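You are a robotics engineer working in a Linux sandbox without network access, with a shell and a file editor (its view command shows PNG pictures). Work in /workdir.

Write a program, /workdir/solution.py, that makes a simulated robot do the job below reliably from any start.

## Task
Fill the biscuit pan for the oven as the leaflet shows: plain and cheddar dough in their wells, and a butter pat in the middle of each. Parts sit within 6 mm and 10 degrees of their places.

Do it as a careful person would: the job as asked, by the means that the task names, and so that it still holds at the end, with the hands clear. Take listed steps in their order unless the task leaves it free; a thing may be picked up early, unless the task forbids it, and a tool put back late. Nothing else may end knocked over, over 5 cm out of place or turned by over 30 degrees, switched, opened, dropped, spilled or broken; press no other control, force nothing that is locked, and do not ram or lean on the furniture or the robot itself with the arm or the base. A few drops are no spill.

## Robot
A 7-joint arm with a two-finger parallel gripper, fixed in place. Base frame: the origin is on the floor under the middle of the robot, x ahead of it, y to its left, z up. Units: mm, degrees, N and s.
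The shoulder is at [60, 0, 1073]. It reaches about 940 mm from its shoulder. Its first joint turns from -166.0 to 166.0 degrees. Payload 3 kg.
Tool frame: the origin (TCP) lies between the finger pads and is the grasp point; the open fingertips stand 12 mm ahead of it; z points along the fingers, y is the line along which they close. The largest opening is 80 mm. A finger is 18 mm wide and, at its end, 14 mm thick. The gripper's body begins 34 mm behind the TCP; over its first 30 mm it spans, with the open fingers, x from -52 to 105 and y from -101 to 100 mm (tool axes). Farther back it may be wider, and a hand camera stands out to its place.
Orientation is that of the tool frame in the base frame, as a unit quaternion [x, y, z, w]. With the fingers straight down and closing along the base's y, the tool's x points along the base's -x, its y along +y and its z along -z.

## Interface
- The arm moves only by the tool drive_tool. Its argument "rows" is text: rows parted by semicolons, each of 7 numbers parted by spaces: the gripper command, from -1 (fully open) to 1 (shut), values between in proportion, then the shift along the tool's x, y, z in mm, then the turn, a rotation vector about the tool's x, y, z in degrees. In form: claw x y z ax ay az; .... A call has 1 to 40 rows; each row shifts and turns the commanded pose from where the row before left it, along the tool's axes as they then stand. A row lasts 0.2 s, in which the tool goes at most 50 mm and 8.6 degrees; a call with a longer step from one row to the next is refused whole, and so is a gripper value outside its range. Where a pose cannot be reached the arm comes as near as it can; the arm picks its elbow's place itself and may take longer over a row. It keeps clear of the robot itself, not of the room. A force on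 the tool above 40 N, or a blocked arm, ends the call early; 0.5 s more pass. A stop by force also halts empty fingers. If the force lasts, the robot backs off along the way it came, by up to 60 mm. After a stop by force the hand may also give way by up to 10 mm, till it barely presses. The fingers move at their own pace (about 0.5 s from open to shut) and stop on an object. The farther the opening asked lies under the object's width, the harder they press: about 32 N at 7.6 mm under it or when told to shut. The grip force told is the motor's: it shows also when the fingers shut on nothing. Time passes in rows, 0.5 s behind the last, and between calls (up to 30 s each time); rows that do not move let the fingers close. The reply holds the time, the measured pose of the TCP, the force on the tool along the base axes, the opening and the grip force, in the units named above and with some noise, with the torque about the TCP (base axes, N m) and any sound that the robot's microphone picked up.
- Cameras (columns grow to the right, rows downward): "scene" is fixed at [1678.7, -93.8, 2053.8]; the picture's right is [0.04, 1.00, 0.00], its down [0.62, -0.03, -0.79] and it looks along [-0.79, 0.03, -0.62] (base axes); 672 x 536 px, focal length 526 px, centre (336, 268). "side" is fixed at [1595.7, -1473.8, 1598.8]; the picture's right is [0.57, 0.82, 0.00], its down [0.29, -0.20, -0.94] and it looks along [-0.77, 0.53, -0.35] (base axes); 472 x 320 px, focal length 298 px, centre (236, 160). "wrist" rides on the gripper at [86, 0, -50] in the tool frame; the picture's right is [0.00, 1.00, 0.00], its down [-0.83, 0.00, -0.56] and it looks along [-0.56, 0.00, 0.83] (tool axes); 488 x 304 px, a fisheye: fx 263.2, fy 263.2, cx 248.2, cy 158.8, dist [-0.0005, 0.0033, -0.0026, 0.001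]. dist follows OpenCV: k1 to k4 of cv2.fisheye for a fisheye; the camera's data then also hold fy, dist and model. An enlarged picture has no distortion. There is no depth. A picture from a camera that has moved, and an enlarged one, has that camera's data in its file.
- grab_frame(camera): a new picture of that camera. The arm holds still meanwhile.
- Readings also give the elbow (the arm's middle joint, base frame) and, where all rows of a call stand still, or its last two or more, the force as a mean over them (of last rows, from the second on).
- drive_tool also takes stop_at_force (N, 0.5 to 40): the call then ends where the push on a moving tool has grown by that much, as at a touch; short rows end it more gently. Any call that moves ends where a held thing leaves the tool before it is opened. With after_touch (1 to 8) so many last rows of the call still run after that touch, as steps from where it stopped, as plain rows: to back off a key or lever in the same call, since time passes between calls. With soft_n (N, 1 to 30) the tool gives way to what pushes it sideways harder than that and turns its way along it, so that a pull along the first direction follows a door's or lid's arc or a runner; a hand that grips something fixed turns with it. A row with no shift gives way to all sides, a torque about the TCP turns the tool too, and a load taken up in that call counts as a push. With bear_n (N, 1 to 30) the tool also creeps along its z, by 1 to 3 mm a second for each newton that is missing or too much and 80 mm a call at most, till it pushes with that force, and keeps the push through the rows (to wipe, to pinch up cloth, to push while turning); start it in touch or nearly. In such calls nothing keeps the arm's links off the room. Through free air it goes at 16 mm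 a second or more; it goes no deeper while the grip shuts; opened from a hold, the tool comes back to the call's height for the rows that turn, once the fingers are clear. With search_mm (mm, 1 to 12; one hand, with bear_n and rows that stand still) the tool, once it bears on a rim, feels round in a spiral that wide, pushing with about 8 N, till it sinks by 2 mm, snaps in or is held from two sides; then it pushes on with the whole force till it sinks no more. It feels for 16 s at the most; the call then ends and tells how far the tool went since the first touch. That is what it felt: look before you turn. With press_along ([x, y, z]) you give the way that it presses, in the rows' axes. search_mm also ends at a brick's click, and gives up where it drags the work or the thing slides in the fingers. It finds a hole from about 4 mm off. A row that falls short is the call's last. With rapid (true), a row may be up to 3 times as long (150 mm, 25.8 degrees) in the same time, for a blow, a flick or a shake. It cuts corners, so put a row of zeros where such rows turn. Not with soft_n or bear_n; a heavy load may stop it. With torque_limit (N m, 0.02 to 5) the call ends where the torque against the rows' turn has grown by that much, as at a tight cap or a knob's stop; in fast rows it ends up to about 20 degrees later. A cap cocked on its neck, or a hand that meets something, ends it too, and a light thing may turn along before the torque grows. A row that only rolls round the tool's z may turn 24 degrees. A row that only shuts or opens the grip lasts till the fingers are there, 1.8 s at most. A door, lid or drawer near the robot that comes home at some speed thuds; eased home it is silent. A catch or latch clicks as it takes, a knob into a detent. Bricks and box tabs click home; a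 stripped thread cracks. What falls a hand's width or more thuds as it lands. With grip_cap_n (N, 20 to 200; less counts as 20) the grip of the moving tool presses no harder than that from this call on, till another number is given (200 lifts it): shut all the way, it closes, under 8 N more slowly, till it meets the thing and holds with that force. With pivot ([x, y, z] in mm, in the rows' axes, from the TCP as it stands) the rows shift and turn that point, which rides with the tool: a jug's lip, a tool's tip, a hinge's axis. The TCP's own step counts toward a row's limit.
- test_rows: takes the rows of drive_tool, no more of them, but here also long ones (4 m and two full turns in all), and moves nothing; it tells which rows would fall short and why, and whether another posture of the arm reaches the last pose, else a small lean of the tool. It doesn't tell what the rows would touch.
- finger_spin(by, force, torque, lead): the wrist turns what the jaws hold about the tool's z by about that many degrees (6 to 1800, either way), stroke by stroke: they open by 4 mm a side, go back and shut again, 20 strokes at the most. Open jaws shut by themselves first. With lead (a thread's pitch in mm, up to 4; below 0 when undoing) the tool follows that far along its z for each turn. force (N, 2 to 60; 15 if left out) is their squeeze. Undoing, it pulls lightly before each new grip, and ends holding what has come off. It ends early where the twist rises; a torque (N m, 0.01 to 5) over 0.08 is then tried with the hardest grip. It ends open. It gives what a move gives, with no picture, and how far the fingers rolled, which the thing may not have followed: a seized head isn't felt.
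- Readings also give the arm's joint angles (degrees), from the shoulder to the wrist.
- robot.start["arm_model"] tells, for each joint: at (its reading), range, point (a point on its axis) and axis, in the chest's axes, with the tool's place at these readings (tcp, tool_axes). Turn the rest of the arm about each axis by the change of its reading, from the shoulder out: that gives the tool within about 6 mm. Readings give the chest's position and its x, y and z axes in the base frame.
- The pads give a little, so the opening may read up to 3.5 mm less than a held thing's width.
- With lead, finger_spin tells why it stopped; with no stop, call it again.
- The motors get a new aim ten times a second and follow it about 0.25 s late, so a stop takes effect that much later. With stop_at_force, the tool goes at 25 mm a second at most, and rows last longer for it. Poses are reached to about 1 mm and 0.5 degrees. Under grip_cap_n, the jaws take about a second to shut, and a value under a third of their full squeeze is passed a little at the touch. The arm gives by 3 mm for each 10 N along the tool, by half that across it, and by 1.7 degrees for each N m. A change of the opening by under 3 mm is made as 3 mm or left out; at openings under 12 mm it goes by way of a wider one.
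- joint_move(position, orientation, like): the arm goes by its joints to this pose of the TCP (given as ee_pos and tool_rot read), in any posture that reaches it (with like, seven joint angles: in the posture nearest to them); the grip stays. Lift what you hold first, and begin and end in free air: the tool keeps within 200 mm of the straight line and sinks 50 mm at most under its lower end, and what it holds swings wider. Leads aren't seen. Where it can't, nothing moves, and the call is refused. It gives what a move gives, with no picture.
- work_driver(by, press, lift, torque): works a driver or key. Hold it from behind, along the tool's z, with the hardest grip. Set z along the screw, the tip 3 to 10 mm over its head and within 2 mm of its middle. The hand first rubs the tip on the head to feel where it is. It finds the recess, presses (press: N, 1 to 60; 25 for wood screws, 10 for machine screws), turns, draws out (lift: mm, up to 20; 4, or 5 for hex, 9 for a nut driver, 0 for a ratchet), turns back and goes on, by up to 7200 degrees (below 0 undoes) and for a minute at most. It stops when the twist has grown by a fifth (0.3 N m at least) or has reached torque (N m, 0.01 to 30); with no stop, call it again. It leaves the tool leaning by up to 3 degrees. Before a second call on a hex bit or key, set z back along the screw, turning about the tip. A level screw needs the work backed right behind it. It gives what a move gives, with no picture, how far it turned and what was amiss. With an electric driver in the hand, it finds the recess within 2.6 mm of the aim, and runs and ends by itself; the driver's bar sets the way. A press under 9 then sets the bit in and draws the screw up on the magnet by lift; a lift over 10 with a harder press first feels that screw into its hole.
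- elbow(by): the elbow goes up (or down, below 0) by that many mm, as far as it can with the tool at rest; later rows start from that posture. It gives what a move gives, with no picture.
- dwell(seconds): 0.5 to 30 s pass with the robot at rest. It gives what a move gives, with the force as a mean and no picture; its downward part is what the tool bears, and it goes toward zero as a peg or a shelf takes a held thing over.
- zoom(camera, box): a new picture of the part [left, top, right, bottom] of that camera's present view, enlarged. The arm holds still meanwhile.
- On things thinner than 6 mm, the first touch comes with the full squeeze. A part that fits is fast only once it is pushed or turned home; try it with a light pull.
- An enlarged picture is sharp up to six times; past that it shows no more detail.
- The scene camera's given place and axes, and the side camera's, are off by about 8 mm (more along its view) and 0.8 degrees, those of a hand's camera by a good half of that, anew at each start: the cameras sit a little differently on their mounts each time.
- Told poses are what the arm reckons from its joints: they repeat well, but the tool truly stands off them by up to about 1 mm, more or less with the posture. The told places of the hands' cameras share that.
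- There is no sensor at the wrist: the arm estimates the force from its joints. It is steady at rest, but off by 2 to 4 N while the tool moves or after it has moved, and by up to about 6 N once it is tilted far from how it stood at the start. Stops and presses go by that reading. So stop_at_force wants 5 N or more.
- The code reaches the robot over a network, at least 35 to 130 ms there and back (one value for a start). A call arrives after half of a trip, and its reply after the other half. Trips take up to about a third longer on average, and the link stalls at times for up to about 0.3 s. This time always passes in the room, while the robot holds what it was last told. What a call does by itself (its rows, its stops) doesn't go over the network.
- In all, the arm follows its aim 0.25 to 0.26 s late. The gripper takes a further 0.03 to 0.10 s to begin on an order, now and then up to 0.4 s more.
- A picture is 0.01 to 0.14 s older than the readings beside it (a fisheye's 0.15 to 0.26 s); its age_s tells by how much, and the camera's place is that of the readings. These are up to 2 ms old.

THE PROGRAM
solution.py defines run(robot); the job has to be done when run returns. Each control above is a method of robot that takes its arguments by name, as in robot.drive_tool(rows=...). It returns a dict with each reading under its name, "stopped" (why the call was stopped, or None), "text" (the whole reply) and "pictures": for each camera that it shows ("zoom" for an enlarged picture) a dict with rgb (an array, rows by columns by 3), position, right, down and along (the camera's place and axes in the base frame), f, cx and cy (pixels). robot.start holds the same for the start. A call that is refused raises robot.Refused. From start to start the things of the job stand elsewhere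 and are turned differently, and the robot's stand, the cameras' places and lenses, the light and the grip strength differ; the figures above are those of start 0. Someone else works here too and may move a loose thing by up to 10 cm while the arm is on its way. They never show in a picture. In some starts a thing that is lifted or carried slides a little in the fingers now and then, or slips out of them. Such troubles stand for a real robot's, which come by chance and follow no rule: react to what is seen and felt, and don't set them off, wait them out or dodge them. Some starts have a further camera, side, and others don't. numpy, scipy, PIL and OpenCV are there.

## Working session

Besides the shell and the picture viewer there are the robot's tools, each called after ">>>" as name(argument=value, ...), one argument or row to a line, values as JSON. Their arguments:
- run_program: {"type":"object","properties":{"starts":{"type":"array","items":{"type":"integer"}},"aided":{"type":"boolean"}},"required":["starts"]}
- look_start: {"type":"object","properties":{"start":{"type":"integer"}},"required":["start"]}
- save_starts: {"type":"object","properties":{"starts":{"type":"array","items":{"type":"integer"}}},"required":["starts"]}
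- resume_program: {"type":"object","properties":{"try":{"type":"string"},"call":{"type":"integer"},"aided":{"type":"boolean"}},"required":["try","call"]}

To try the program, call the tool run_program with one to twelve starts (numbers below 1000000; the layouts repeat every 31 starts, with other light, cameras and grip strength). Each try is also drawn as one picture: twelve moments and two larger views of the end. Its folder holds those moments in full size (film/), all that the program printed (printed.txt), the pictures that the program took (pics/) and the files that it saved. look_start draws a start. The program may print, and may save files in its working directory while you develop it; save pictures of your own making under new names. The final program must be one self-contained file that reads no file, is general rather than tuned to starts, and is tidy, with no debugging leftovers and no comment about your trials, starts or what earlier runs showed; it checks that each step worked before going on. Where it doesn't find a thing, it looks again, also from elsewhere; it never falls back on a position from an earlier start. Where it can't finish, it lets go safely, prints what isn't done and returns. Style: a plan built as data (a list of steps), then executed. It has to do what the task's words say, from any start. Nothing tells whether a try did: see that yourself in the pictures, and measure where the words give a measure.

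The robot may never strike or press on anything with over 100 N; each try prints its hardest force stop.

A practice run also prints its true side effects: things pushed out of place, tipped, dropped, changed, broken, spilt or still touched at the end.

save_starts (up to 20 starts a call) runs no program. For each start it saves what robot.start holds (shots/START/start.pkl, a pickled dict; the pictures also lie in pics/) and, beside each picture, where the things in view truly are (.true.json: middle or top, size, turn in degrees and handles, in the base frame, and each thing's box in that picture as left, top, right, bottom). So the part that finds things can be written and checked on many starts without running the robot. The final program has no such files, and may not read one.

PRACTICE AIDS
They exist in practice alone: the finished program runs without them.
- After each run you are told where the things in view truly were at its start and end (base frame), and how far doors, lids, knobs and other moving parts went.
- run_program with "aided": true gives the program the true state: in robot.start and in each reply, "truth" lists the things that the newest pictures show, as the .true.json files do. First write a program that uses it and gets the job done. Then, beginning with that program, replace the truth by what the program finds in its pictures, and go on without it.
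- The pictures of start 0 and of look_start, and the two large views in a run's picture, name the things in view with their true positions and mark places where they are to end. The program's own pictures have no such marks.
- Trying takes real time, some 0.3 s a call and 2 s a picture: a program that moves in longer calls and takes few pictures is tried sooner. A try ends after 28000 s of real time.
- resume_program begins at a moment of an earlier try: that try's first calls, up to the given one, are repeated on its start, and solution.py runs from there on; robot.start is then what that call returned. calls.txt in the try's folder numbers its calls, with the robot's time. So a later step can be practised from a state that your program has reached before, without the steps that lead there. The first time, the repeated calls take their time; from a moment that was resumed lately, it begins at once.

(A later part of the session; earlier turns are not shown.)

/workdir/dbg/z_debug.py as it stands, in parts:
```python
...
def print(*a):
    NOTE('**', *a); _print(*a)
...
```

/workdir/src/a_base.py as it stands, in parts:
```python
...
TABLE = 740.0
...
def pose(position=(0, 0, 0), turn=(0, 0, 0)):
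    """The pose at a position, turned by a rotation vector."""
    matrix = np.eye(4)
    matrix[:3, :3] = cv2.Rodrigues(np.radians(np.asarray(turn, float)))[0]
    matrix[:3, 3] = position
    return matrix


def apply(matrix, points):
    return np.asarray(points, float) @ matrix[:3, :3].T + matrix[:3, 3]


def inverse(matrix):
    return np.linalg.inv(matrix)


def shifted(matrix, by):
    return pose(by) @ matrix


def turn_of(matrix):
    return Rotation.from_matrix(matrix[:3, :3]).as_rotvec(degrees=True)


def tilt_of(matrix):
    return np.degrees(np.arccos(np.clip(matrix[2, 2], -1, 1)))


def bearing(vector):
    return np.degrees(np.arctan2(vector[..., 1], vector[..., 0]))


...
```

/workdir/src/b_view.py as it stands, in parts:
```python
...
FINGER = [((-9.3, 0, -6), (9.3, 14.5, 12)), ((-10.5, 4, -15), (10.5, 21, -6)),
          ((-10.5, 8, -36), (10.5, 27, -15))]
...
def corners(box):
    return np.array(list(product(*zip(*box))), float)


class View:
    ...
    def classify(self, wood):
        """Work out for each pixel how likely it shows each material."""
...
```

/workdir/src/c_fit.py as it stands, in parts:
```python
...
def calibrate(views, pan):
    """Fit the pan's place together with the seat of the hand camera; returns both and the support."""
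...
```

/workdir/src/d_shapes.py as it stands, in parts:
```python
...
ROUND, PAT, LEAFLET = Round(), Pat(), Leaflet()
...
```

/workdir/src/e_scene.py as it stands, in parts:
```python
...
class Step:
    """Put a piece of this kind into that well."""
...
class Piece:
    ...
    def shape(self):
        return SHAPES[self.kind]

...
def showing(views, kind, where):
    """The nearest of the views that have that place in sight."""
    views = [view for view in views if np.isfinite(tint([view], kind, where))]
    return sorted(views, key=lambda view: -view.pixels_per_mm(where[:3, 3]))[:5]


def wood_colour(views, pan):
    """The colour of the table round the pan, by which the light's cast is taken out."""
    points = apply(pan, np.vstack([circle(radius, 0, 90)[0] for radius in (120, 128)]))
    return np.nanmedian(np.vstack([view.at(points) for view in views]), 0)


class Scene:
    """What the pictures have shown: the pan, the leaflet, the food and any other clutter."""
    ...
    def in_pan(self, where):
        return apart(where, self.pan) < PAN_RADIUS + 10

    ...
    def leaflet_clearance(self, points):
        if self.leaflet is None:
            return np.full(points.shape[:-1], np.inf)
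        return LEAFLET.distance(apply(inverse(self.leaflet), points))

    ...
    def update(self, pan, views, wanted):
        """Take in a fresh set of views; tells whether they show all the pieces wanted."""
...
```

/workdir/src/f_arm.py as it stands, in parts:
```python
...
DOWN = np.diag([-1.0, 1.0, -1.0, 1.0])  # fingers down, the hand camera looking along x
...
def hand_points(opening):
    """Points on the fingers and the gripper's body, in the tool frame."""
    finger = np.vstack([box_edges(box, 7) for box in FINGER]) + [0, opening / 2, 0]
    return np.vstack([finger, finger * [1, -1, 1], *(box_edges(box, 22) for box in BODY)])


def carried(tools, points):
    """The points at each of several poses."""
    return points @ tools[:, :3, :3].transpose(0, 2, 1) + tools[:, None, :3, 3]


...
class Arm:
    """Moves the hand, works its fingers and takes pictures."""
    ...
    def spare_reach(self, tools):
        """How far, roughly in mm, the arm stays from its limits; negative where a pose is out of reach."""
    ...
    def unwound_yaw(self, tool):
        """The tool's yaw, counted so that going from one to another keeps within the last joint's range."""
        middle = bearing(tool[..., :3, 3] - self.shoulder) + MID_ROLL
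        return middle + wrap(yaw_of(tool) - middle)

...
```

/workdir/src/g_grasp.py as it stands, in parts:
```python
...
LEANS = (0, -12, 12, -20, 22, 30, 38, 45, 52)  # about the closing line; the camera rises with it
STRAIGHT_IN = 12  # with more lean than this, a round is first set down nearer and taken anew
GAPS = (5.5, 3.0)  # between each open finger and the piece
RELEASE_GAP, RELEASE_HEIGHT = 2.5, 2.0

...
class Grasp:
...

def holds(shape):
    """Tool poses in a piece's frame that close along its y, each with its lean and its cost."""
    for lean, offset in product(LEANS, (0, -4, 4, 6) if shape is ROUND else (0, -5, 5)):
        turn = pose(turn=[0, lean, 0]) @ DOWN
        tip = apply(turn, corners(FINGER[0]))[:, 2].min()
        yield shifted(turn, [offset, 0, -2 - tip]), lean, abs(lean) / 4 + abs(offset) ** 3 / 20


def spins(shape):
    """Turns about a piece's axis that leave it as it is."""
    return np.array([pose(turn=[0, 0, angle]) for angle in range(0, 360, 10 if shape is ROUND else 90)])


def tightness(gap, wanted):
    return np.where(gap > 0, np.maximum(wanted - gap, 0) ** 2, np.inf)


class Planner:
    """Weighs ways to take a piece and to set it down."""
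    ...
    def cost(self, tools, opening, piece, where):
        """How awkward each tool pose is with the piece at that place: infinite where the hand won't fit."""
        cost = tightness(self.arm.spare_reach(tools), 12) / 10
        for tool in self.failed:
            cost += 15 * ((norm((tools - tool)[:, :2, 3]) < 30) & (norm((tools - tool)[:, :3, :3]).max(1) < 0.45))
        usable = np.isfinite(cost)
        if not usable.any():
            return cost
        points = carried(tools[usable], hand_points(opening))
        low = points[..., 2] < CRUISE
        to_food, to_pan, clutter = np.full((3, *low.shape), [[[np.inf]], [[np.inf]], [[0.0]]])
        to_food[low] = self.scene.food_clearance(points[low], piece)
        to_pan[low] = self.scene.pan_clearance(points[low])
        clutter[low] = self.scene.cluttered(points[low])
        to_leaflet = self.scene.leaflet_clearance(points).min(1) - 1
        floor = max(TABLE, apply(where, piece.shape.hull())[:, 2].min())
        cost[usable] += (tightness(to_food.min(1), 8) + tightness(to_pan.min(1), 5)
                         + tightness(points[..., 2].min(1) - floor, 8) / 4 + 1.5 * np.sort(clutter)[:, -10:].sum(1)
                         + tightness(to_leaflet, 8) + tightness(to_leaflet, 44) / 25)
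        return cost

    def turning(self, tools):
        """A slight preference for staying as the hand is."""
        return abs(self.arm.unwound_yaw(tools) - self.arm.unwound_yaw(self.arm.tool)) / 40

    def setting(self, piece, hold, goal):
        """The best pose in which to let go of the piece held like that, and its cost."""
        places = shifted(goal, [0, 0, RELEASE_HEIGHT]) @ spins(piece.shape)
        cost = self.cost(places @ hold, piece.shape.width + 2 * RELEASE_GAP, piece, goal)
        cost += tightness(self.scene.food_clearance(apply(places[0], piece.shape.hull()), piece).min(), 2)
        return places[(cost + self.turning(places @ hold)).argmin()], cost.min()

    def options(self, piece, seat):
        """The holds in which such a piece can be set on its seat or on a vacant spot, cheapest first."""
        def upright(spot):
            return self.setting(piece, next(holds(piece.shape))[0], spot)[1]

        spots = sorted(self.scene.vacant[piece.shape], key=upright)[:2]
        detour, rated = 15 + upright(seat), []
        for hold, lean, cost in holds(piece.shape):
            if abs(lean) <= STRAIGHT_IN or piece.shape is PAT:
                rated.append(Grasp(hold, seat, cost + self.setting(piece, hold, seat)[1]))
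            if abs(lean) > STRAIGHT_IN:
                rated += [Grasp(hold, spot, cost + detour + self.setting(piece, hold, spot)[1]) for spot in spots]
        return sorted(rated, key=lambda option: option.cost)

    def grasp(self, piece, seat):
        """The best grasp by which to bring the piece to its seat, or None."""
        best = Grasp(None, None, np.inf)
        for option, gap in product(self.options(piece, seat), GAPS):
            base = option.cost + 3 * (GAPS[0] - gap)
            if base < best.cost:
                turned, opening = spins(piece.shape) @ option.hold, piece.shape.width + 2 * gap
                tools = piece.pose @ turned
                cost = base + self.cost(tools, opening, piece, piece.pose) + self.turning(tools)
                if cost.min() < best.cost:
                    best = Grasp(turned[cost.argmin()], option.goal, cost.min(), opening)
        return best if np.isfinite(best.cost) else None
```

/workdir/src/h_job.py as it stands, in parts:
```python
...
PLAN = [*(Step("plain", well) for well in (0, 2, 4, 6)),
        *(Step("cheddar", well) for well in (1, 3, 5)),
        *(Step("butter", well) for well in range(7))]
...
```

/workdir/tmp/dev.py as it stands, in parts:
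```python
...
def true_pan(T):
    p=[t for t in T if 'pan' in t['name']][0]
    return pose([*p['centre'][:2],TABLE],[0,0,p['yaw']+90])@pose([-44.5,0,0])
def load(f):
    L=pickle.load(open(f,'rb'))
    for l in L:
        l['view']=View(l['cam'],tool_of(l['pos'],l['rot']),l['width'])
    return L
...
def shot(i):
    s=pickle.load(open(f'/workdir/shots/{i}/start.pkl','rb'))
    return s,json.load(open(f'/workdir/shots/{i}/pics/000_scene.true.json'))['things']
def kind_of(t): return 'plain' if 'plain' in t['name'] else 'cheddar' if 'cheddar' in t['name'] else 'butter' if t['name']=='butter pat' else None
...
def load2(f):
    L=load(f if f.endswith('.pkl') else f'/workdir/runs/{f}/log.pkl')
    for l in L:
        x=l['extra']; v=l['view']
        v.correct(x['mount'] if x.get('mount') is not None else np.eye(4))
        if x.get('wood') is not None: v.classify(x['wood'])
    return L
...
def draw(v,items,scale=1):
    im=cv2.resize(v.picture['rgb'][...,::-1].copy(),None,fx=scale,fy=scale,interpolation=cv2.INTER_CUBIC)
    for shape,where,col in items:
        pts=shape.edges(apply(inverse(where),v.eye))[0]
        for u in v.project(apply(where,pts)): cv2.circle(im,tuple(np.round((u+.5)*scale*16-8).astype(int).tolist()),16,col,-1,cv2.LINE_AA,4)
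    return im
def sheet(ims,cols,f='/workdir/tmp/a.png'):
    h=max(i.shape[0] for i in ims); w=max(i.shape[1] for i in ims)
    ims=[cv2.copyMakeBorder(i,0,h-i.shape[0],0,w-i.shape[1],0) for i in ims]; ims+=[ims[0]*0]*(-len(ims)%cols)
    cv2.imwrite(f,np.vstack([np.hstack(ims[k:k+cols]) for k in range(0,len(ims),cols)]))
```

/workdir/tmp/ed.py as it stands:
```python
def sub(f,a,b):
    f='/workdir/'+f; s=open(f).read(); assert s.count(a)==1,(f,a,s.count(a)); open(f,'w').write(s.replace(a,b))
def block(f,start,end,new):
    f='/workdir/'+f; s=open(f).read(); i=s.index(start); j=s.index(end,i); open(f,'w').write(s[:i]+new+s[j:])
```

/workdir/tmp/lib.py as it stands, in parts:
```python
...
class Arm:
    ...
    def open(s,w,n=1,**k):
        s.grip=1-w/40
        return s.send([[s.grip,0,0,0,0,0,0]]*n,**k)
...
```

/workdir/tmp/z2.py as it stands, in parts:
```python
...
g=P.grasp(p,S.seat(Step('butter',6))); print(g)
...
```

```bash
cd /workdir && cat src/c_fit.py src/d_shapes.py; grep -v elbow runs/030_start166/notes.txt | tail -22 | cut -c1-200; dmesg 2>/dev/null | tail -5
```

```text
# ---------------------------------------------------------------- fitting shapes to edges


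def circle(radius, height, count, middle=(0, 0, 0)):
    """Points, tangents and outward normals of a level circle."""
    angles = (np.arange(count) + 0.5) * 360 / count
    outward = direction(angles)
    return radius * outward + [0, 0, height] + middle, direction(angles + 90), outward


def faces(eye, points, normals):
    """Cosine between the normals and the way to the eye."""
    way = eye - points
    return (way * normals).sum(-1) / norm(way)


class Pan:
    """Outline of the pan, to be found as a step from dark to light."""

    def edges(self, eye):
        points, tangents, outward = circle(PAN_RADIUS, PAN_OUTLINE, 150)
        belly, facing = circle(*PAN_BELLY, 150)[0], faces(eye, points, outward)
        points = np.where(facing[:, None] > 0.1, belly, points)
        keep = (points[:, 0] < PAN_RADIUS - 4) & ((facing < 0.03) | (facing > 0.1))
        x = np.linspace(114, 180, 16)
        for side in (-1, 1):
            edge = np.column_stack([x, side * np.interp(x, *HANDLE.T), 0 * x + PAN_OUTLINE])
            points = np.vstack([points, edge])
            tangents = np.vstack([tangents, np.tile([-side, 0, 0], (len(x), 1))])
            keep = np.append(keep, faces(eye, edge, np.array([0, side, 0])) < 0.03)
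        return points[keep], tangents[keep]

    def contrast(self, step):
        return step[..., 0]

    def distance(self, points):
        level, height = points[..., :2], points[..., 2]
        disc = box_distance(np.stack([norm(level) - PAN_RADIUS, height - PAN_HEIGHT], -1))
        well = norm(level[..., None, :] - WELLS[:, :2]).min(-1)
        hollow = box_distance(np.stack([well - WELL_RADIUS, PAN_FLOOR - height], -1))
        handle = box_distance(abs(points - [HANDLE_TIP - 48, 0, 0]) - [48, HANDLE[0, 1], PAN_HEIGHT])
        return np.minimum(np.maximum(disc, -hollow), handle)


PAN = Pan()
WELLS = np.vstack([np.zeros(3), WELL_PITCH * direction(60.0 * np.arange(6))])  # 1 is next to the handle


@dataclass
class Marks:
    """Where edge points of a shape were found in a view."""
    view: View
    points: np.ndarray
    normals: np.ndarray
    pixels: np.ndarray
    weights: np.ndarray
    scale: float

    def misses(self, where, camera=None):
        """How far, in mm, the shape's edges lie off the marks."""
        shown = self.view.project(apply(where, self.points), camera)
        return ((shown - self.pixels) * self.normals).sum(-1) / self.scale


def mark_edges(view, shape, where, reach, hidden=None):
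    """Look for each edge point of the shape within `reach` mm of where it should show."""
    points, tangents = shape.edges(apply(inverse(where), view.eye))
    placed = apply(where, points)
    pixels = view.project(placed)
    along = view.project(apply(where, points + 0.1 * tangents)) - pixels
    along /= norm(along)[:, None] + 1e-9
    normals = along[:, ::-1] * [-1, 1]
    scale = view.pixels_per_mm(where[:3, 3])
    step = max(0.5, 0.15 * scale)
    margin = 5
    count = int(max(reach * scale, 1.5) / step) + margin
    offsets = np.arange(-count, count + 1) * step
    strips = (pixels[:, None, None] + offsets[:, None, None] * normals[:, None, None]
              + 2 * step * np.arange(-2, 3)[:, None] * along[:, None, None])
    profiles = view.sample(view.rgb, strips).mean(2) + 6
    profiles /= profiles.mean(1, keepdims=True)
    change = ndimage.gaussian_filter1d(profiles, 1.3, axis=1, order=1, truncate=3) @ COLOUR
    strength = shape.contrast(change * 5)[:, margin - 1:1 - margin]
    offsets = offsets[margin - 1:1 - margin]
    seen = np.isfinite(strength).all(1)
    if hidden is not None:
        seen &= ~hidden(view, placed)
    strength = strength[seen]
    before, middle, after = strength[:, :-2], strength[:, 1:-1], strength[:, 2:]
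    ridge = np.where((middle >= before) & (middle > after), middle, 0)
    best = (np.minimum(ridge, 0.5 + 0.1 * ridge) * (1 - 0.4 * (offsets[1:-1] / offsets[-1]) ** 2)).argmax(1)
    rows = np.arange(len(best))
    before, middle, after = before[rows, best], middle[rows, best], after[rows, best]
    between = np.clip((after - before) / (2 * np.maximum(2 * middle - before - after, 1e-6)), -1, 1)
    found = pixels[seen] + (offsets[1:-1][best] + between * step)[:, None] * normals[seen]
    weights = np.clip((ridge[rows, best] - 0.04) / 0.1, 0, 1)
    return Marks(view, points[seen], normals[seen], found, weights, scale)


def solve(misses, weights, spread, start, tolerance):
    """Robust Gauss-Newton steps on `misses`; `spread` is how far each unknown may plausibly go."""
    x = np.array(start, float)
    for _ in range(4):
        now = misses(x)
        slope = np.column_stack([(misses(x + 0.01 * unit) - now) / 0.01 for unit in np.eye(len(x))])
        trust = weights / (1 + (now / tolerance) ** 2) ** 2
        prior = 1 / np.square(spread)
        x -= np.linalg.solve(slope.T @ (slope * trust[:, None]) + np.diag(prior),
                             slope.T @ (trust * now) + prior * x)
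    return x


def support(marks, where, tolerance):
    """The share of the visible edge points that were found where they belong."""
    hits = np.concatenate([(abs(m.misses(where)) < max(tolerance, 0.8 / m.scale)) * m.weights for m in marks])
    return hits.mean() if len(hits) >= 12 else 0.0


def calibrate(views, pan):
    """Fit the pan's place together with the seat of the hand camera; returns both and the support."""
    def unpack(x):
        return pan @ pose([*x[:2], 0], [0, 0, x[2]]), pose(x[3:6], x[6:])

    x = np.zeros(9)
    for reach in (14, 8, 4, 2, 2):
        where, mount = unpack(x)
        marks = [mark_edges(view.correct(mount), PAN, where, reach) for view in views]

        def misses(x):
            where, mount = unpack(x)
            return np.concatenate([m.misses(where, m.view.told @ mount) for m in marks])

        weights = np.concatenate([m.weights for m in marks])
        x = solve(misses, weights, [50, 50, 20, 4, 4, 6, 0.5, 0.5, 0.5], x, reach / 2)
    where, mount = unpack(x)
    for view in views:
        view.correct(mount)
    return where, mount, support(marks, where, 1.2)


def spot_pan(view, middle, half):
    """Search a square of the table for a dark disc with a handle; returns its pose and a score."""
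    step, angles = 5.0, np.arange(0, 360, 2.0)
    points = grid(middle, half, step, TABLE + PAN_HEIGHT)
    light = view.at(points)[..., 0]
    # Light things no wider than a dough round are wiped out, so that a filled pan is dark too.
    wiped = ndimage.grey_opening(np.nan_to_num(light, nan=9.0), footprint=ring(0, 36 / step) > 0) + 0 * light
    inside = average(wiped, ring(0, 96 / step))
    contrast = average(light, ring(116 / step, 135 / step), 0.4) - inside
    spokes = np.arange(40)[:, None] * direction(angles).T[1::-1, None]
    found = []
    for cell in peaks(contrast, 15, 0.4)[:6]:
        rays, wiped_rays = (ndimage.map_coordinates(image, np.reshape(cell, (2, 1, 1)) + spokes, order=1, cval=np.nan)
                            for image in (light, wiped))
        limit = inside[cell] + 0.55 * contrast[cell]
        dark = rays < limit
        rim = ((wiped_rays[16:19] < limit).all(0) & (rays[24] > limit)).mean()
        handle = ndimage.uniform_filter1d(dark[25:37].mean(0), 5, mode="wrap")
        handle -= ndimage.uniform_filter1d(dark[25:37].mean(0), 21, mode="wrap")
        found.append((pose([*points[cell][:2], TABLE], [0, 0, angles[handle.argmax()]]),
                      rim * min(1.0, handle.max() / 0.45)))
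    return best_of(found)


FIXED = 0.001  # the spread of what a fit may not change


def box_distance(offsets):
    """Signed distance to a box, from how far a point lies beyond each pair of its faces."""
    return norm(np.maximum(offsets, 0)) + np.minimum(offsets.max(-1), 0)


class Food:
    """A piece's outline, to be found as any change of colour."""

    def contrast(self, step):
        return norm(step * [1.0, 4.0, 1.5])

    def bottom(self, where):
        """The height of its lowest point."""
        return apply(where, self.hull(self.rounding))[:, 2].min() - self.rounding


class Round(Food):
    """A dough round, in its own frame: the origin in its middle and z along its axis."""
    width, height, rounding = 54.0, 28.0, 4.0
    spin = FIXED  # how far a fit may turn it about its axis

    def edges(self, eye):
        """The rim of the domed top, which shows higher on its far side, and the near part of the foot."""
        top, tangents, outward = circle(26.2, 10.8, 64)
        foot, wall = circle(25.9, -11.5, 64)[0], faces(eye, top, outward)
        top[:, 2] -= np.clip(wall / 0.2, -1, 1)
        return np.vstack([top, foot[wall > 0.15]]), np.vstack([tangents, tangents[wall > 0.15]])

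    def hull(self, inset=0.0):
        return np.vstack([circle(self.width / 2 - inset, side * (self.height / 2 - inset), 24)[0] for side in (-1, 1)])

    def face(self):
        return np.vstack([circle(radius, 11, 16)[0] for radius in (19, 23)])

    def distance(self, points):
        return box_distance(np.stack([norm(points[..., :2]) - self.width / 2,
                                      abs(points[..., 2]) - self.height / 2], -1))


class Pat(Food):
    """A butter pat, in its own frame: the origin in its middle and z across its thickness."""
    width, height, rounding = 24.0, 13.0, 1.3
    spin = 15.0
    half = np.array([width, width, height]) / 2

    def edges(self, eye):
        points, tangents = [], []
        axes = np.eye(3)
        for axis, first, second in product(range(3), (-1, 1), (-1, 1)):
            normals = [first * axes[axis - 1], second * axes[axis - 2]]
            middle = sum(normals) * (self.half - 0.38)  # the edges are rounded
            low, high = sorted(faces(eye, middle, normal) for normal in normals)
            if high > 0.15 and not 0 < low < 0.1 or high > 0 > low and axis == 2:
                reach = self.half[axis] - 2.5
                line = middle + np.arange(-reach, reach + 0.1, 1.9)[:, None] * axes[axis]
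                points.append(line)
                tangents.append(np.tile(axes[axis], (len(line), 1)))
        return np.vstack(points), np.vstack(tangents)

    def hull(self, inset=0.0):
        return corners((inset - self.half, self.half - inset))

    def face(self):
        return grid((0, 0), 8, 4, self.height / 2).reshape(-1, 3)

    def distance(self, points):
        return box_distance(abs(points) - self.half)


class Leaflet:
    """The leaflet with its stand, as a wedge; its outline is a step from paper to wood."""

    def edges(self, eye):
        side, slope = np.array([0, LEAFLET_WIDTH / 2, 0]), np.array([LEAFLET_DEPTH, 0, LEAFLET_HEIGHT]) / 3
        path = np.array([side + slope, side, -side, slope - side])
        ways = np.diff(path, axis=0)
        points = path[:-1, None] + np.linspace(0.04, 0.96, 32)[:, None] * ways[:, None]
        return points.reshape(-1, 3), np.repeat(ways / norm(ways)[:, None], 32, 0)

    def contrast(self, step):
        return -step[..., 2]

    def distance(self, points):
        x, y, z = np.moveaxis(points, -1, 0)
        sheet = (z * LEAFLET_DEPTH - x * LEAFLET_HEIGHT) / np.hypot(LEAFLET_DEPTH, LEAFLET_HEIGHT)
        return box_distance(np.stack([np.maximum(sheet, z - LEAFLET_HEIGHT), abs(y) - LEAFLET_WIDTH / 2,
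                                      x - LEAFLET_DEPTH], -1))


ROUND, PAT, LEAFLET = Round(), Pat(), Leaflet()
SHAPES = {"plain": ROUND, "cheddar": ROUND, "butter": PAT}


def fit(shape, where, views, spread, reaches, hidden=None, axes=np.eye(4), floor=None):
    """Move a shape onto its edges in the views; returns its pose and the support.

    `spread` tells how far it may plausibly shift along and turn about the given axes.
    With a floor, it stays resting on that height.
    """
    frame = axes.copy()
    frame[:3, 3] = where[:3, 3]
    inside = inverse(frame) @ where

    def moved(x):
        place = frame @ pose(x[:3], x[3:]) @ inside
        return place if floor is None else shifted(place, [0, 0, floor - shape.bottom(place)])

    x = np.zeros(6)
    for reach in reaches:
        marks = [mark_edges(view, shape, moved(x), reach, hidden) for view in views]
        weights = np.concatenate([m.weights * min(1.0, m.scale / 2) for m in marks])
        x = solve(lambda x: np.concatenate([m.misses(moved(x)) for m in marks]),
                  weights, spread, x, max(reach / 2, 0.8))
    return moved(x), support(marks, moved(x), 1.0)


def slide(kind, where, views, span):
    """Slide a piece to where its outline best parts its kind's colour from the rest.

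    Returns the pose and how well it does so, from 0 to 1.
    """
    shifts, steps = grid((0, 0), span, 1.5, 0).reshape(-1, 3), []
    for view in views:
        hull = cv2.convexHull(view.project(apply(where, SHAPES[kind].hull(1.0))).astype(np.float32))[:, 0]
        lengths = np.cumsum(norm(hull - np.roll(hull, 1, 0)))
        outline = np.column_stack([np.interp(np.arange(40) / 40 * lengths[-1], lengths, part, period=lengths[-1])
                                   for part in hull.T])
        outward = outline - outline.mean(0)
        outward *= 2.5 * view.pixels_per_mm(where[:3, 3]) / norm(outward)[:, None]
        outlines = outline + (view.project(where[:3, 3] + shifts) - view.project(where[:3, 3]))[:, None]
        inside, outside = (view.sample(view.materials[kind], outlines + side * outward) for side in (-1, 1))
        steps.append((inside - outside).T)
    scores = np.nan_to_num(mean_of(np.vstack(steps), 12))
    return shifted(where, shifts[scores.argmax()]), scores.max()


   inspect 630 True [359.8 485.  754. ] err [-0.2  1.   1. ] tilt 0/0 yaw -0.4
   took 661 lean 0 cost 21 [-0. -0. 10.] w 23.3 F 5.0
   hold 663 [-0. -0. 10.] F 4.7 err [-0.6  1.2  0.7] tilt 0/1 yaw -0.1
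   hold 667 [-0. -0. 10.] F 4.7 err [-0.6  1.6  0.8] tilt 0/1 yaw -0.2
   inspect 671 True [520.9 242.4 779.5] err [-0.1  1.4  0.5] tilt 0/0 yaw -0.1
butter for well 5 t 832.1
   inspect 674 True [317.3 528.4 754. ] err [0.3 0.4 1. ] tilt 0/0 yaw 1.0
   inspect 679 True [317.3 528.4 754. ] err [0.3 0.4 1. ] tilt 0/0 yaw 0.8
   took 707 lean 0 cost 21 [-0.  0. 10.] w 23.3 F 4.8
   hold 709 [-0.  0. 10.] F 4.2 err [-0.   1.   0.6] tilt 0/0 yaw -0.0
   hold 713 [-0.  0. 10.] F 4.6 err [-0.2  1.4  0.6] tilt 0/0 yaw -0.2
   inspect 717 True [579.8 277.  779.5] err [-0.2  1.   0.5] tilt 0/0 yaw 0.6
butter for well 6 t 893.5
** butter for well 6: no piece can be taken
** survey 743 pan [520.3 310.7] 90.0 n 14 leaflet [279.9 -25.3]
** survey 770 pan [520.4 310.8] 90.0 n 14 leaflet [279.9 -24.8]
butter for well 6 t 986.9
** butter for well 6: no piece can be taken
** survey 797 pan [520.3 310.7] 90.0 n 14 leaflet [279.8 -21.1]
** survey 824 pan [520.3 310.8] 90.0 n 14 leaflet [280.1 -24.9]
** Not done: butter for well 6
** calls 824 max grip 5.7 twist 41.6 real 1243 cpu 144
```

```bash
cd /workdir && cat tmp/z2.py; cat > tmp/z5.py <<'EOF'
exec(open('/workdir/tmp/dev.py').read())
import resource
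L=load2('030_start166')
G=[l for l in L if l['tag']=='survey' and 717<l['n']<=743]
print(len(G), resource.getrusage(0).ru_maxrss/1e3)
T={}
for l in G:
    for t in l['truth'] or []: T[(t['name'],tuple(t['centre']))]=t
for t in T.values():
    if t['name'] in('leaflet','butter slab') or (kind_of(t) and t['centre'][2]<755): print({k:v for k,v in t.items() if k!='box'})
V=[l['view'] for l in G]
W,M,sup=calibrate(V,true_pan(list(T.values()))); wood=wood_colour(V,W); V=[v.classify(wood) for v in V]
print(resource.getrusage(0).ru_maxrss/1e3)
S=Scene(); S.update(W,V,Counter(s.kind for s in PLAN))
print(resource.getrusage(0).ru_maxrss/1e3)
p=[p for p in S.pieces if not S.in_pan(p.pose)][0]
print(p.pose, tilt_of(p.pose)); print('in leaflet frame', inverse(S.leaflet)@p.pose)
pickle.dump((S.pan,S.leaflet,S.clutter,[(q.kind,q.pose) for q in S.pieces]),open('/workdir/tmp/s166.pkl','wb'))
vs=showing(V,'butter',p.pose)
sheet([draw(v,[(PAT,p.pose,(0,0,255)),(LEAFLET,S.leaflet,(255,0,0))],1.3) for v in vs[:4]],2)
EOF
OMP_NUM_THREADS=1 python3 tmp/z5.py
```

```text
exec(open('/workdir/tmp/y1.py').read().split('def one')[0])
class R: pass
G=[g for g in surveys('/workdir/runs/024_start137/log.pkl')]
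G=[l for g in G for l in g if 574<l['n']<=598]; T=truth_of(G); V=[l['view'] for l in G]
W,M,sup=calibrate(V,true_pan(T)); wood=wood_colour(V,W); V=[v.classify(wood) for v in V]
S=Scene(); S.update(W,V,Counter(s.kind for s in PLAN))
r=R(); r.start=shot(13)[0]; A=Arm(r); P=Planner(A,S)
p=[p for p in S.pieces if not S.in_pan(p.pose)][0]; print(p.pose[:3,3], (inverse(S.leaflet)@p.pose)[:2,3], bearing((inverse(S.leaflet)@p.pose)[:,0]), A.shoulder)
g=P.grasp(p,S.seat(Step('butter',6))); print(g)
for hold,lean,c in holds(PAT):
    tools=p.pose@spins(PAT)@hold
    print(lean,'reach',A.spare_reach(tools).round(),'leaf',S.leaflet_clearance(carried(tools,hand_points(35))).min(1).round(),'cost',P.cost(tools,35,p,p.pose).round(), 'phi',(A.unwound_yaw(tools)-bearing(tools[:,:3,3]-A.shoulder)).round())
hold=list(holds(PAT))[10][0]; t=(p.pose@spins(PAT)@hold)[0]; hp=hand_points(35); c=S.leaflet_clearance(apply(t,hp)); k=np.argsort(c)[:4]; print(hp[k],c[k],apply(inverse(S.leaflet)@t,hp[k]))
12 1383.84
{'name': 'butter pat', 'centre': [395.0, 553.0, 750.0], 'size': [24.0, 24.0, 13.0], 'yaw': 12.0, 'tilt': 21, 'foot_top_z': [740.0, 761.0]}
{'name': 'butter slab', 'centre': [331.0, 457.0, 743.0], 'size': [105.0, 200.0, 7.0], 'yaw': -1.0, 'tilt': 0, 'foot_top_z': [740.0, 747.0]}
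1390.664
1528.552
[[  0.91  -0.2    0.38 394.93]
 [  0.21   0.98   0.01 554.64]
 [ -0.37   0.07   0.93 750.82]
 [  0.     0.     0.     1.  ]] 22.128321893150954
in leaflet frame [[  0.19   0.98   0.   -33.14]
 [ -0.91   0.18  -0.38 151.27]
 [ -0.37   0.07   0.93  10.82]
 [  0.     0.     0.     1.  ]]
```

View /workdir/tmp/a.png

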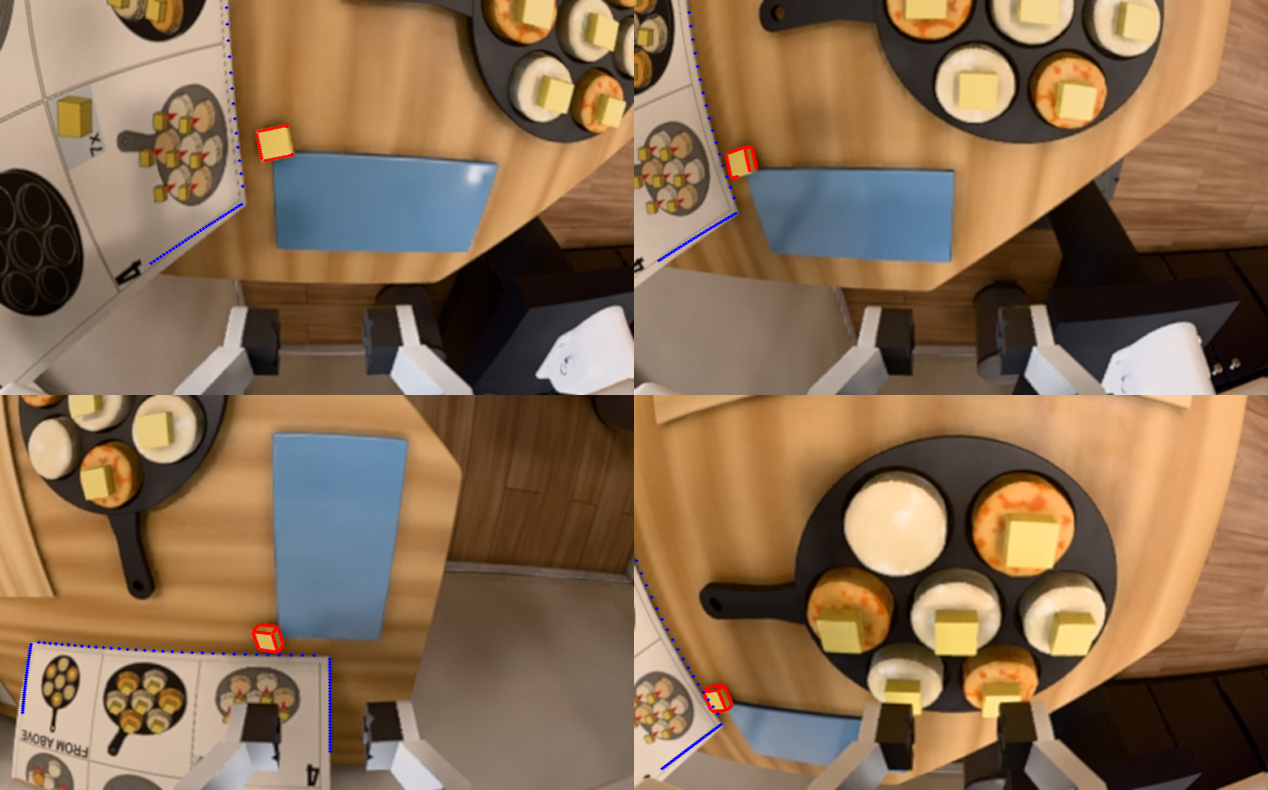

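```bash
cd /workdir && cat > tmp/z6.py <<'EOF'
exec(open('/workdir/tmp/dev.py').read())
class R: pass
S=Scene(); S.pan,S.leaflet,S.clutter,pp=pickle.load(open('/workdir/tmp/s166.pkl','rb')); S.pieces=[Piece(*q) for q in pp]
r=R(); r.start=shot(11)[0]; A=Arm(r); P=Planner(A,S)
p=[p for p in S.pieces if not S.in_pan(p.pose)][0]
seat=S.seat(Step('butter',6))
t0=time.time(); g=P.grasp(p,seat); print(g, time.time()-t0)
if g: print(tilt_of(g.hold@DOWN), S.leaflet_clearance(apply(p.pose@g.hold,hand_points(g.opening))).min(), A.spare_reach(p.pose@g.hold))
if len(sys.argv)>1:
  for hold,lean,c in holds(PAT):
    if c!=abs(lean)/4: continue
    tools=p.pose@spins(PAT)@hold; pts=carried(tools,hand_points(30))
    print(lean,'reach',A.spare_reach(tools).round(),'leaf',S.leaflet_clearance(pts).min(1).round(),'floor',(pts[...,2].min(1)-TABLE).round(1),'cost',P.cost(tools,30,p,p.pose).round(),'set',round(P.setting(p,hold,seat)[1],0), 'phi',(A.unwound_yaw(tools)-bearing(tools[:,:3,3]-A.shoulder)).round())
EOF
OMP_NUM_THREADS=1 python3 tmp/z6.py v; python3 -c "
import cv2,glob
for f in sorted(glob.glob('/workdir/runs/030_start166/pics/*zoom*.png'))[:4]: print(f,cv2.imread(f).shape)"; ls runs/030_start166/pics | head -5
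```

```text
None 0.16278481483459473
0 reach [ 32.  43.  23. -13.] leaf [-27.   4. -27. -28.] floor [ 3.5 -2.6  3.5 -2.6] cost [inf inf inf inf] set 3.0 phi [-46.  44. 134. 224.]
-12 reach [ 29.  36.  22. -12.] leaf [-22.  13. -31. -46.] floor [ 6.2 -2.4 -2.5 -1.5] cost [inf inf inf inf] set 3.0 phi [ -47.   41.  134. -134.]
12 reach [ 34.  55.  26. -13.] leaf [-31.  -3. -22.  -6.] floor [ 4.5 -1.5  6.2 -2.4] cost [inf inf inf inf] set 3.0 phi [-46.  46. 133. 221.]
-20 reach [ 23.  34.  22. -12.] leaf [-18.  15. -34. -56.] floor [  8.1  -2.3 -18.   -1.6] cost [inf inf inf inf] set 3.0 phi [ -47.   40.  134. -133.]
22 reach [ 31.  43.  21. -14.] leaf [-35.  -8. -18.  13.] floor [ 5.4 -1.7  8.5 -2.2] cost [inf inf inf inf] set 3.0 phi [-46.  48. 133. 219.]
30 reach [  7.  22.  16. -14.] leaf [-39. -13. -15.  16.] floor [ 6.2 -1.8  7.7 -2.1] cost [inf inf inf inf] set 3.0 phi [-45.  49. 133. 218.]
38 reach [-16.   1.  12. -13.] leaf [-42. -25. -15.  16.] floor [-0.5 -2.   6.9 -3.5] cost [inf inf inf inf] set 3.0 phi [-45.  51. 132. 216.]
45 reach [-36. -16.  10. -13.] leaf [-45. -43. -17.  17.] floor [-8.3 -2.7  6.2 -7.9] cost [inf inf inf inf] set 3.0 phi [-45.  53. 132. 214.]
52 reach [-55. -32.  10. -13.] leaf [-48. -59. -16.  18.] floor [-15.9  -7.3   5.5 -12.7] cost [inf inf inf inf] set 3.0 phi [-44.  54. 132. 213.]
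/workdir/runs/030_start166/pics/039_zoom.png (488, 488, 3)
/workdir/runs/030_start166/pics/044_zoom.png (488, 488, 3)
/workdir/runs/030_start166/pics/050_zoom.png (488, 488, 3)
/workdir/runs/030_start166/pics/093_zoom.png (488, 488, 3)
000_scene.json
000_scene.png
000_side.json
000_side.png
000_wrist.json
```

```bash
cd /workdir && for r in 170 172 175; do echo == $r; grep -v elbow runs/030_start$r/notes.txt | grep -B6 -A6 -E '^\*\* (plain|cheddar|butter)' | cut -c1-220; done
```

```text
== 170
   inspect 43 True [690.8 371.9 761.5] err [ 0.8 -0.1 -0.5] tilt 0/0
   took 65 lean 0 cost 9 [ 0. -0. 10.] w 53.0 F 3.4
   hold 67 [ 0. -0. 10.] F 3.4 err [ 0.8 -0.8 -0.9] tilt 0/0
   hold 71 [ 0. -0. 10.] F 3.8 err [ 1.  -0.7 -1.3] tilt 0/0
   inspect 75 False [532.6 325.4 760.6] err [ 6.6 -2.6  1.6] tilt 16/0
   inspect 78 False [527.2 327.3 759. ] err [ 1.2 -0.7 -0. ] tilt 0/0
** plain for well 0: there is no way to take the piece
** survey 107 pan [526.4 327.2] 90.2 n 14 leaflet [280.5  33. ]
plain for well 2 t 154.8
   inspect 111 True [719.  155.8 759.9] err [ 1.  -0.2 -1.1] tilt 16/18
   inspect 116 True [718.9 155.9 759.9] err [ 0.9 -0.1 -1.1] tilt 16/18
   took 141 lean 0 cost 9 [-0. -0. 10.] w 53.8 F 3.7
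   hold 143 [-0. -0. 10.] F 3.7 err [-0.5 -0.1 -0.3] tilt 0/2
== 172
   hold 264 [ 4. -0. 10.] F 6.1 err [-0.1 -0.4 -0.3] tilt 0/1
   inspect 268 True [371.  427.1 759. ] err [-0.  -0.9 -0. ] tilt 0/0
cheddar for well 3 t 333.5
   inspect 271 True [540.6 506.3 761.5] err [ 0.6 -0.7 -0.5] tilt 0/0
   inspect 276 True [540.7 506.2 761.5] err [ 0.7 -0.8 -0.5] tilt 0/0
       295 drive_tool stopped in row 6: the held thing left the tool; the commanded pose is now the measured one [48.1, 50.5, -1.6] -> [49.2, 44.5, -3.0]
** cheddar for well 3: stopped in row 6: the held thing left the tool; the commanded pose is now the measured one
** survey 324 pan [370.4 360. ] 90.0 n 14 leaflet [297.6 -54. ]
   inspect 327 True [540.6 506.5 761.5] err [ 0.6  0.5 -0.5] tilt 0/0
   inspect 332 True [540.9 506.5 761.5] err [ 0.9  0.5 -0.5] tilt 0/0
   took 354 lean 0 cost 27 [ 4. -0. 10.] w 53.0 F 2.9
   hold 356 [ 4. -0. 10.] F 3.5 err [ 0.5  1.7 -0.9] tilt 0/1
   hold 361 [ 4. -0. 10.] F 3.2 err [ 0.3  0.9 -1.1] tilt 0/0
== 175
   inspect 195 True [814.8 300.7 760. ] err [-1.2 -0.3 -0. ] tilt 16/17
   took 226 lean 12 cost 25 [-1.5  0.  12.2] w 53.0 F 5.7
   hold 228 [-1.5  0.  12.2] F 5.4 err [-1.2 -0.4 -0.2] tilt 0/1
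   hold 232 [-1.5  0.  12.2] F 5.8 err [-0.5 -1.   0.8] tilt 0/1
   inspect 236 True [527.8 294.2 759. ] err [-1.2 -0.8  0. ] tilt 0/0
cheddar for well 1 t 305.4
** cheddar for well 1: the piece isn't where it was
** survey 266 pan [469.2 259.7] 90.0 n 14 leaflet [288. -40.]
   inspect 269 True [649.  224.4 761.5] err [-1.  -0.6 -0.5] tilt 0/0
   inspect 274 True [649.4 224.5 761.5] err [-0.6 -0.5 -0.5] tilt 0/0
   took 305 lean 0 cost 27 [ 4. -0. 10.] w 53.6 F 5.7
   hold 307 [ 4. -0. 10.] F 5.8 err [ 0.3 -0.2 -0.9] tilt 0/1
   hold 311 [ 4. -0. 10.] F 5.4 err [ 0.3 -0.4 -0.7] tilt 0/0
```

```bash
cd /workdir && python3 - <<'EOF'
import sys; sys.path.insert(0,'tmp')
from ed import *
block('src/g_grasp.py','def holds(shape):','def spins(shape):','''def holds(shape):
    """Tool poses in a piece's frame that close along its y, each with its lean and its cost, cheapest first.

    Where room is short, a pat may also be taken a little askew or nearer its top.
    """
    ways = [(0, -4, 4, 6), (0,), (0,)] if shape is ROUND else [(0, -5, 5), (0, -8, 8), (0, 2.5)]
    found = []
    for lean, offset, skew, higher in product(LEANS, *ways):
        turn = pose(turn=[0, lean, 0]) @ DOWN
        tip = apply(turn, corners(FINGER[0]))[:, 2].min()
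        found.append((pose(turn=[skew, 0, 0]) @ shifted(turn, [offset, 0, higher - GRIP_DEPTH - tip]), lean,
                      abs(lean) / 4 + abs(offset) ** 3 / 20 + 3 * abs(skew) + 8 * higher))
    return sorted(found, key=lambda hold: hold[2])


''')
sub('src/g_grasp.py','RELEASE_GAP, RELEASE_HEIGHT','GRIP_DEPTH = 2.0  # of the fingertips, under the middle of the piece\nRELEASE_GAP, RELEASE_HEIGHT')
s=open('src/g_grasp.py').read()
s=s[:s.index('    def options(self')]+'''    def grasp(self, piece, seat):
        """The best grasp by which to bring the piece to its seat, or to a vacant spot on the way; or None."""
        def upright(spot):
            return self.setting(piece, choices[0][0], spot)[1]

        choices = holds(piece.shape)
        spots = sorted(self.scene.vacant[piece.shape], key=upright)[:2]
        detour, best = 15 + upright(seat), Grasp(None, None, np.inf)
        for hold, lean, own in choices:
            if own >= best.cost:
                break
            goals = [(seat, 0)] if abs(lean) <= STRAIGHT_IN or piece.shape is PAT else []
            goals += [(spot, detour) for spot in spots if abs(lean) > STRAIGHT_IN]
            onward, goal = min(((extra + self.setting(piece, hold, goal)[1], goal) for goal, extra in goals),
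                               key=lambda pair: pair[0], default=(np.inf, None))
            for gap in GAPS:
                base = own + onward + 3 * (GAPS[0] - gap)
                if base < best.cost:
                    turned, opening = spins(piece.shape) @ hold, piece.shape.width + 2 * gap
                    tools = piece.pose @ turned
                    cost = base + self.cost(tools, opening, piece, piece.pose) + self.turning(tools)
                    if cost.min() < best.cost:
                        best = Grasp(turned[cost.argmin()], goal, cost.min(), opening)
        return best if np.isfinite(best.cost) else None


'''
open('src/g_grasp.py','w').write(s)
EOF
cat >> tmp/z6.py <<'EOF'
t=p.pose@g.hold; pts=apply(t,hand_points(g.opening)); print('floor',pts[:,2].min()-TABLE,'tool',t, 'hold', inverse(g.hold)[:3,3], turn_of(DOWN@g.hold))
EOF
OMP_NUM_THREADS=1 python3 tmp/z6.py; OMP_NUM_THREADS=1 python3 tmp/z2.py 2>&1 | head -10
```

```text
Grasp(hold=array([[-0.  , -1.  ,  0.  ,  0.  ],
       [-0.94,  0.  ,  0.34,  0.  ],
       [-0.34,  0.  , -0.94, 14.96],
       [ 0.  ,  0.  ,  0.  ,  1.  ]]), goal=array([[ -0.  ,  -1.  ,   0.  , 578.99],
       [  1.  ,  -0.  ,   0.  , 344.4 ],
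       [  0.  ,   0.  ,   1.  , 779.5 ],
       [  0.  ,   0.  ,   0.  ,   1.  ]]), cost=np.float64(88.79545914712835), opening=30.0) 1.1008331775665283
19.999999999999993 16.23452111253659 34.10237410109322
floor 0.03756225681172509 tool [[  0.06  -0.91  -0.42 400.57]
 [ -0.92  -0.21   0.32 554.79]
 [ -0.38   0.37  -0.85 764.67]
 [  0.     0.     0.     1.  ]] hold [ 5.12 -0.   14.06] [-15.69 -15.69 -89.  ]
[619.57 282.13 746.5 ] [ 10.26 242.14] -22.56653397386775 [  60.1   -0.1 1073.2]
Grasp(hold=array([[-0.  , -1.  , -0.  ,  0.  ],
       [-0.62,  0.  , -0.79,  5.  ],
       [ 0.79,  0.  , -0.62, 12.72],
       [ 0.  ,  0.  ,  0.  ,  1.  ]]), goal=array([[  0.71,  -0.71,   0.  , 581.76],
       [  0.71,   0.71,   0.  , -95.51],
       [  0.  ,   0.  ,   1.  , 779.5 ],
       [  0.  ,   0.  ,   0.  ,   1.  ]]), cost=np.float64(100.96378446312511), opening=35.0)
0 reach [24. 24. 12.  5.] leaf [ -6. -30. -35. -30.] cost [inf inf inf inf] phi [ -6.  84. 174. -96.]
-12 reach [12. 25. 11. -3.] leaf [ -2. -36. -41. -23.] cost [inf inf inf inf] phi [ -6.  84. 174. -96.]
```

```bash
cd /workdir && python3 - <<'EOF'
import sys; sys.path.insert(0,'tmp')
from ed import *
sub('src/g_grasp.py','tightness(points[..., 2].min(1) - floor, 8) / 4','tightness(points[..., 2].min(1) - floor - 2, 6) / 3')
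EOF
OMP_NUM_THREADS=1 python3 tmp/z6.py; OMP_NUM_THREADS=1 python3 tmp/z2.py 2>&1 | head -9; cat tmp/w6.py; OMP_NUM_THREADS=1 python3 tmp/w6.py 030_start170:75,78
```

```text
Grasp(hold=array([[ 0.05, -0.99,  0.13, -2.08],
       [-0.94,  0.  ,  0.34,  0.  ],
       [-0.34, -0.14, -0.93, 14.81],
       [ 0.  ,  0.  ,  0.  ,  1.  ]]), goal=array([[ -0.  ,  -1.  ,   0.  , 578.99],
       [  1.  ,  -0.  ,   0.  , 344.4 ],
       [  0.  ,   0.  ,   1.  , 779.5 ],
       [  0.  ,   0.  ,   0.  ,   1.  ]]), cost=np.float64(102.55315928035019), opening=35.0) 0.8313047885894775
21.47966320447439 18.13181388681241 25.76859423185749
floor 3.373906395708559 tool [[  0.1   -0.95  -0.3  398.63]
 [ -0.91  -0.21   0.35 554.36]
 [ -0.4    0.24  -0.89 765.31]
 [  0.     0.     0.     1.  ]] hold [ 5.12  0.   14.06] [ -9.48 -21.95 -90.24]
[619.57 282.13 746.5 ] [ 10.26 242.14] -22.56653397386775 [  60.1   -0.1 1073.2]
Grasp(hold=array([[-0.  , -1.  , -0.  ,  0.  ],
       [-0.62,  0.  , -0.79,  5.  ],
       [ 0.79,  0.  , -0.62, 12.72],
       [ 0.  ,  0.  ,  0.  ,  1.  ]]), goal=array([[  0.71,  -0.71,   0.  , 581.76],
       [  0.71,   0.71,   0.  , -95.51],
       [  0.  ,   0.  ,   1.  , 779.5 ],
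       [  0.  ,   0.  ,   0.  ,   1.  ]]), cost=np.float64(102.17211779076543), opening=35.0)
0 reach [24. 24. 12.  5.] leaf [ -6. -30. -35. -30.] cost [inf inf inf inf] phi [ -6.  84. 174. -96.]
exec(open('/workdir/tmp/dev.py').read())
ims=[]
for arg in sys.argv[1:]:
    r,*ns=arg.split(':')
    for l in load2(r):
      if str(l['n']) in ns:
        S,p=scene_of(l); v=l['view']; it=[]
        if p is not None:
            w0=v.tool@inverse(l['extra']['hold']) if l['tag'] in('hold','pan') else p.pose
            it=[(p.shape,w0,(0,0,255))]
            if l['tag']=='inspect':
                w,sh=S.measure(p,w0,[v]); it.append((p.shape,w,(255,0,0)))
                T=[t for t in l['truth'] or [] if kind_of(t)==p.kind]; t=min(T,key=lambda t:norm(w[:3,3]-t['centre'])) if T else None
                print(r,l['n'],p.kind,w0[:3,3],round(tilt_of(w0)),'->',w[:3,3],round(tilt_of(w)),'sup',round(sh,2),'tint',tint([v],p.kind,w).round(2),'lean',round(180-tilt_of(v.tool)),t and (t['centre'],t['tilt']))
        im=draw(v,it)
        if p is not None and v.materials:
            m=cv2.resize((v.materials[p.kind]*255).astype(np.uint8),None,fx=1/3,fy=1/3); im[:m.shape[0],:m.shape[1]]=m[...,None]
        ims.append(im)
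sheet(ims,3)Traceback (most recent call last):
  File "/workdir/tmp/w6.py", line 19, in <module>
    sheet(ims,3)
    ~~~~~^^^^^^^
  File "<string>", line 46, in sheet
ValueError: max() iterable argument is empty
```

View /workdir/tmp/a.png

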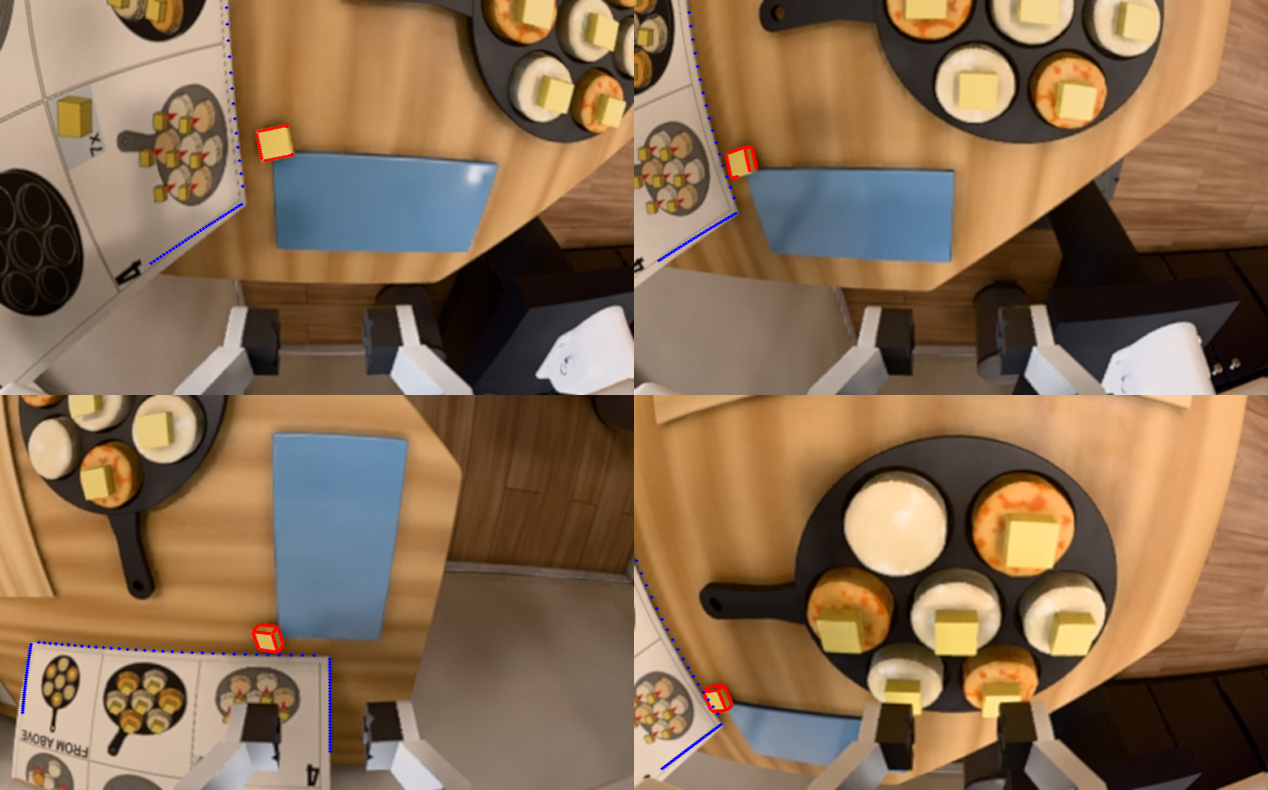

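```bash
cd /workdir && OMP_NUM_THREADS=1 python3 tmp/w6.py 030_start170:75:78
```

```text
030_start170 75 plain [526.34 327.13 759.  ] 0 -> [532.63 325.36 760.57] 16 sup 0.92 tint 0.95 lean 0 ([526.0, 328.0, 759.0], 0)
030_start170 78 plain [532.63 325.36 760.57] 16 -> [527.19 327.25 759.  ] 0 sup 0.95 tint 0.98 lean 3 ([526.0, 328.0, 759.0], 0)
```

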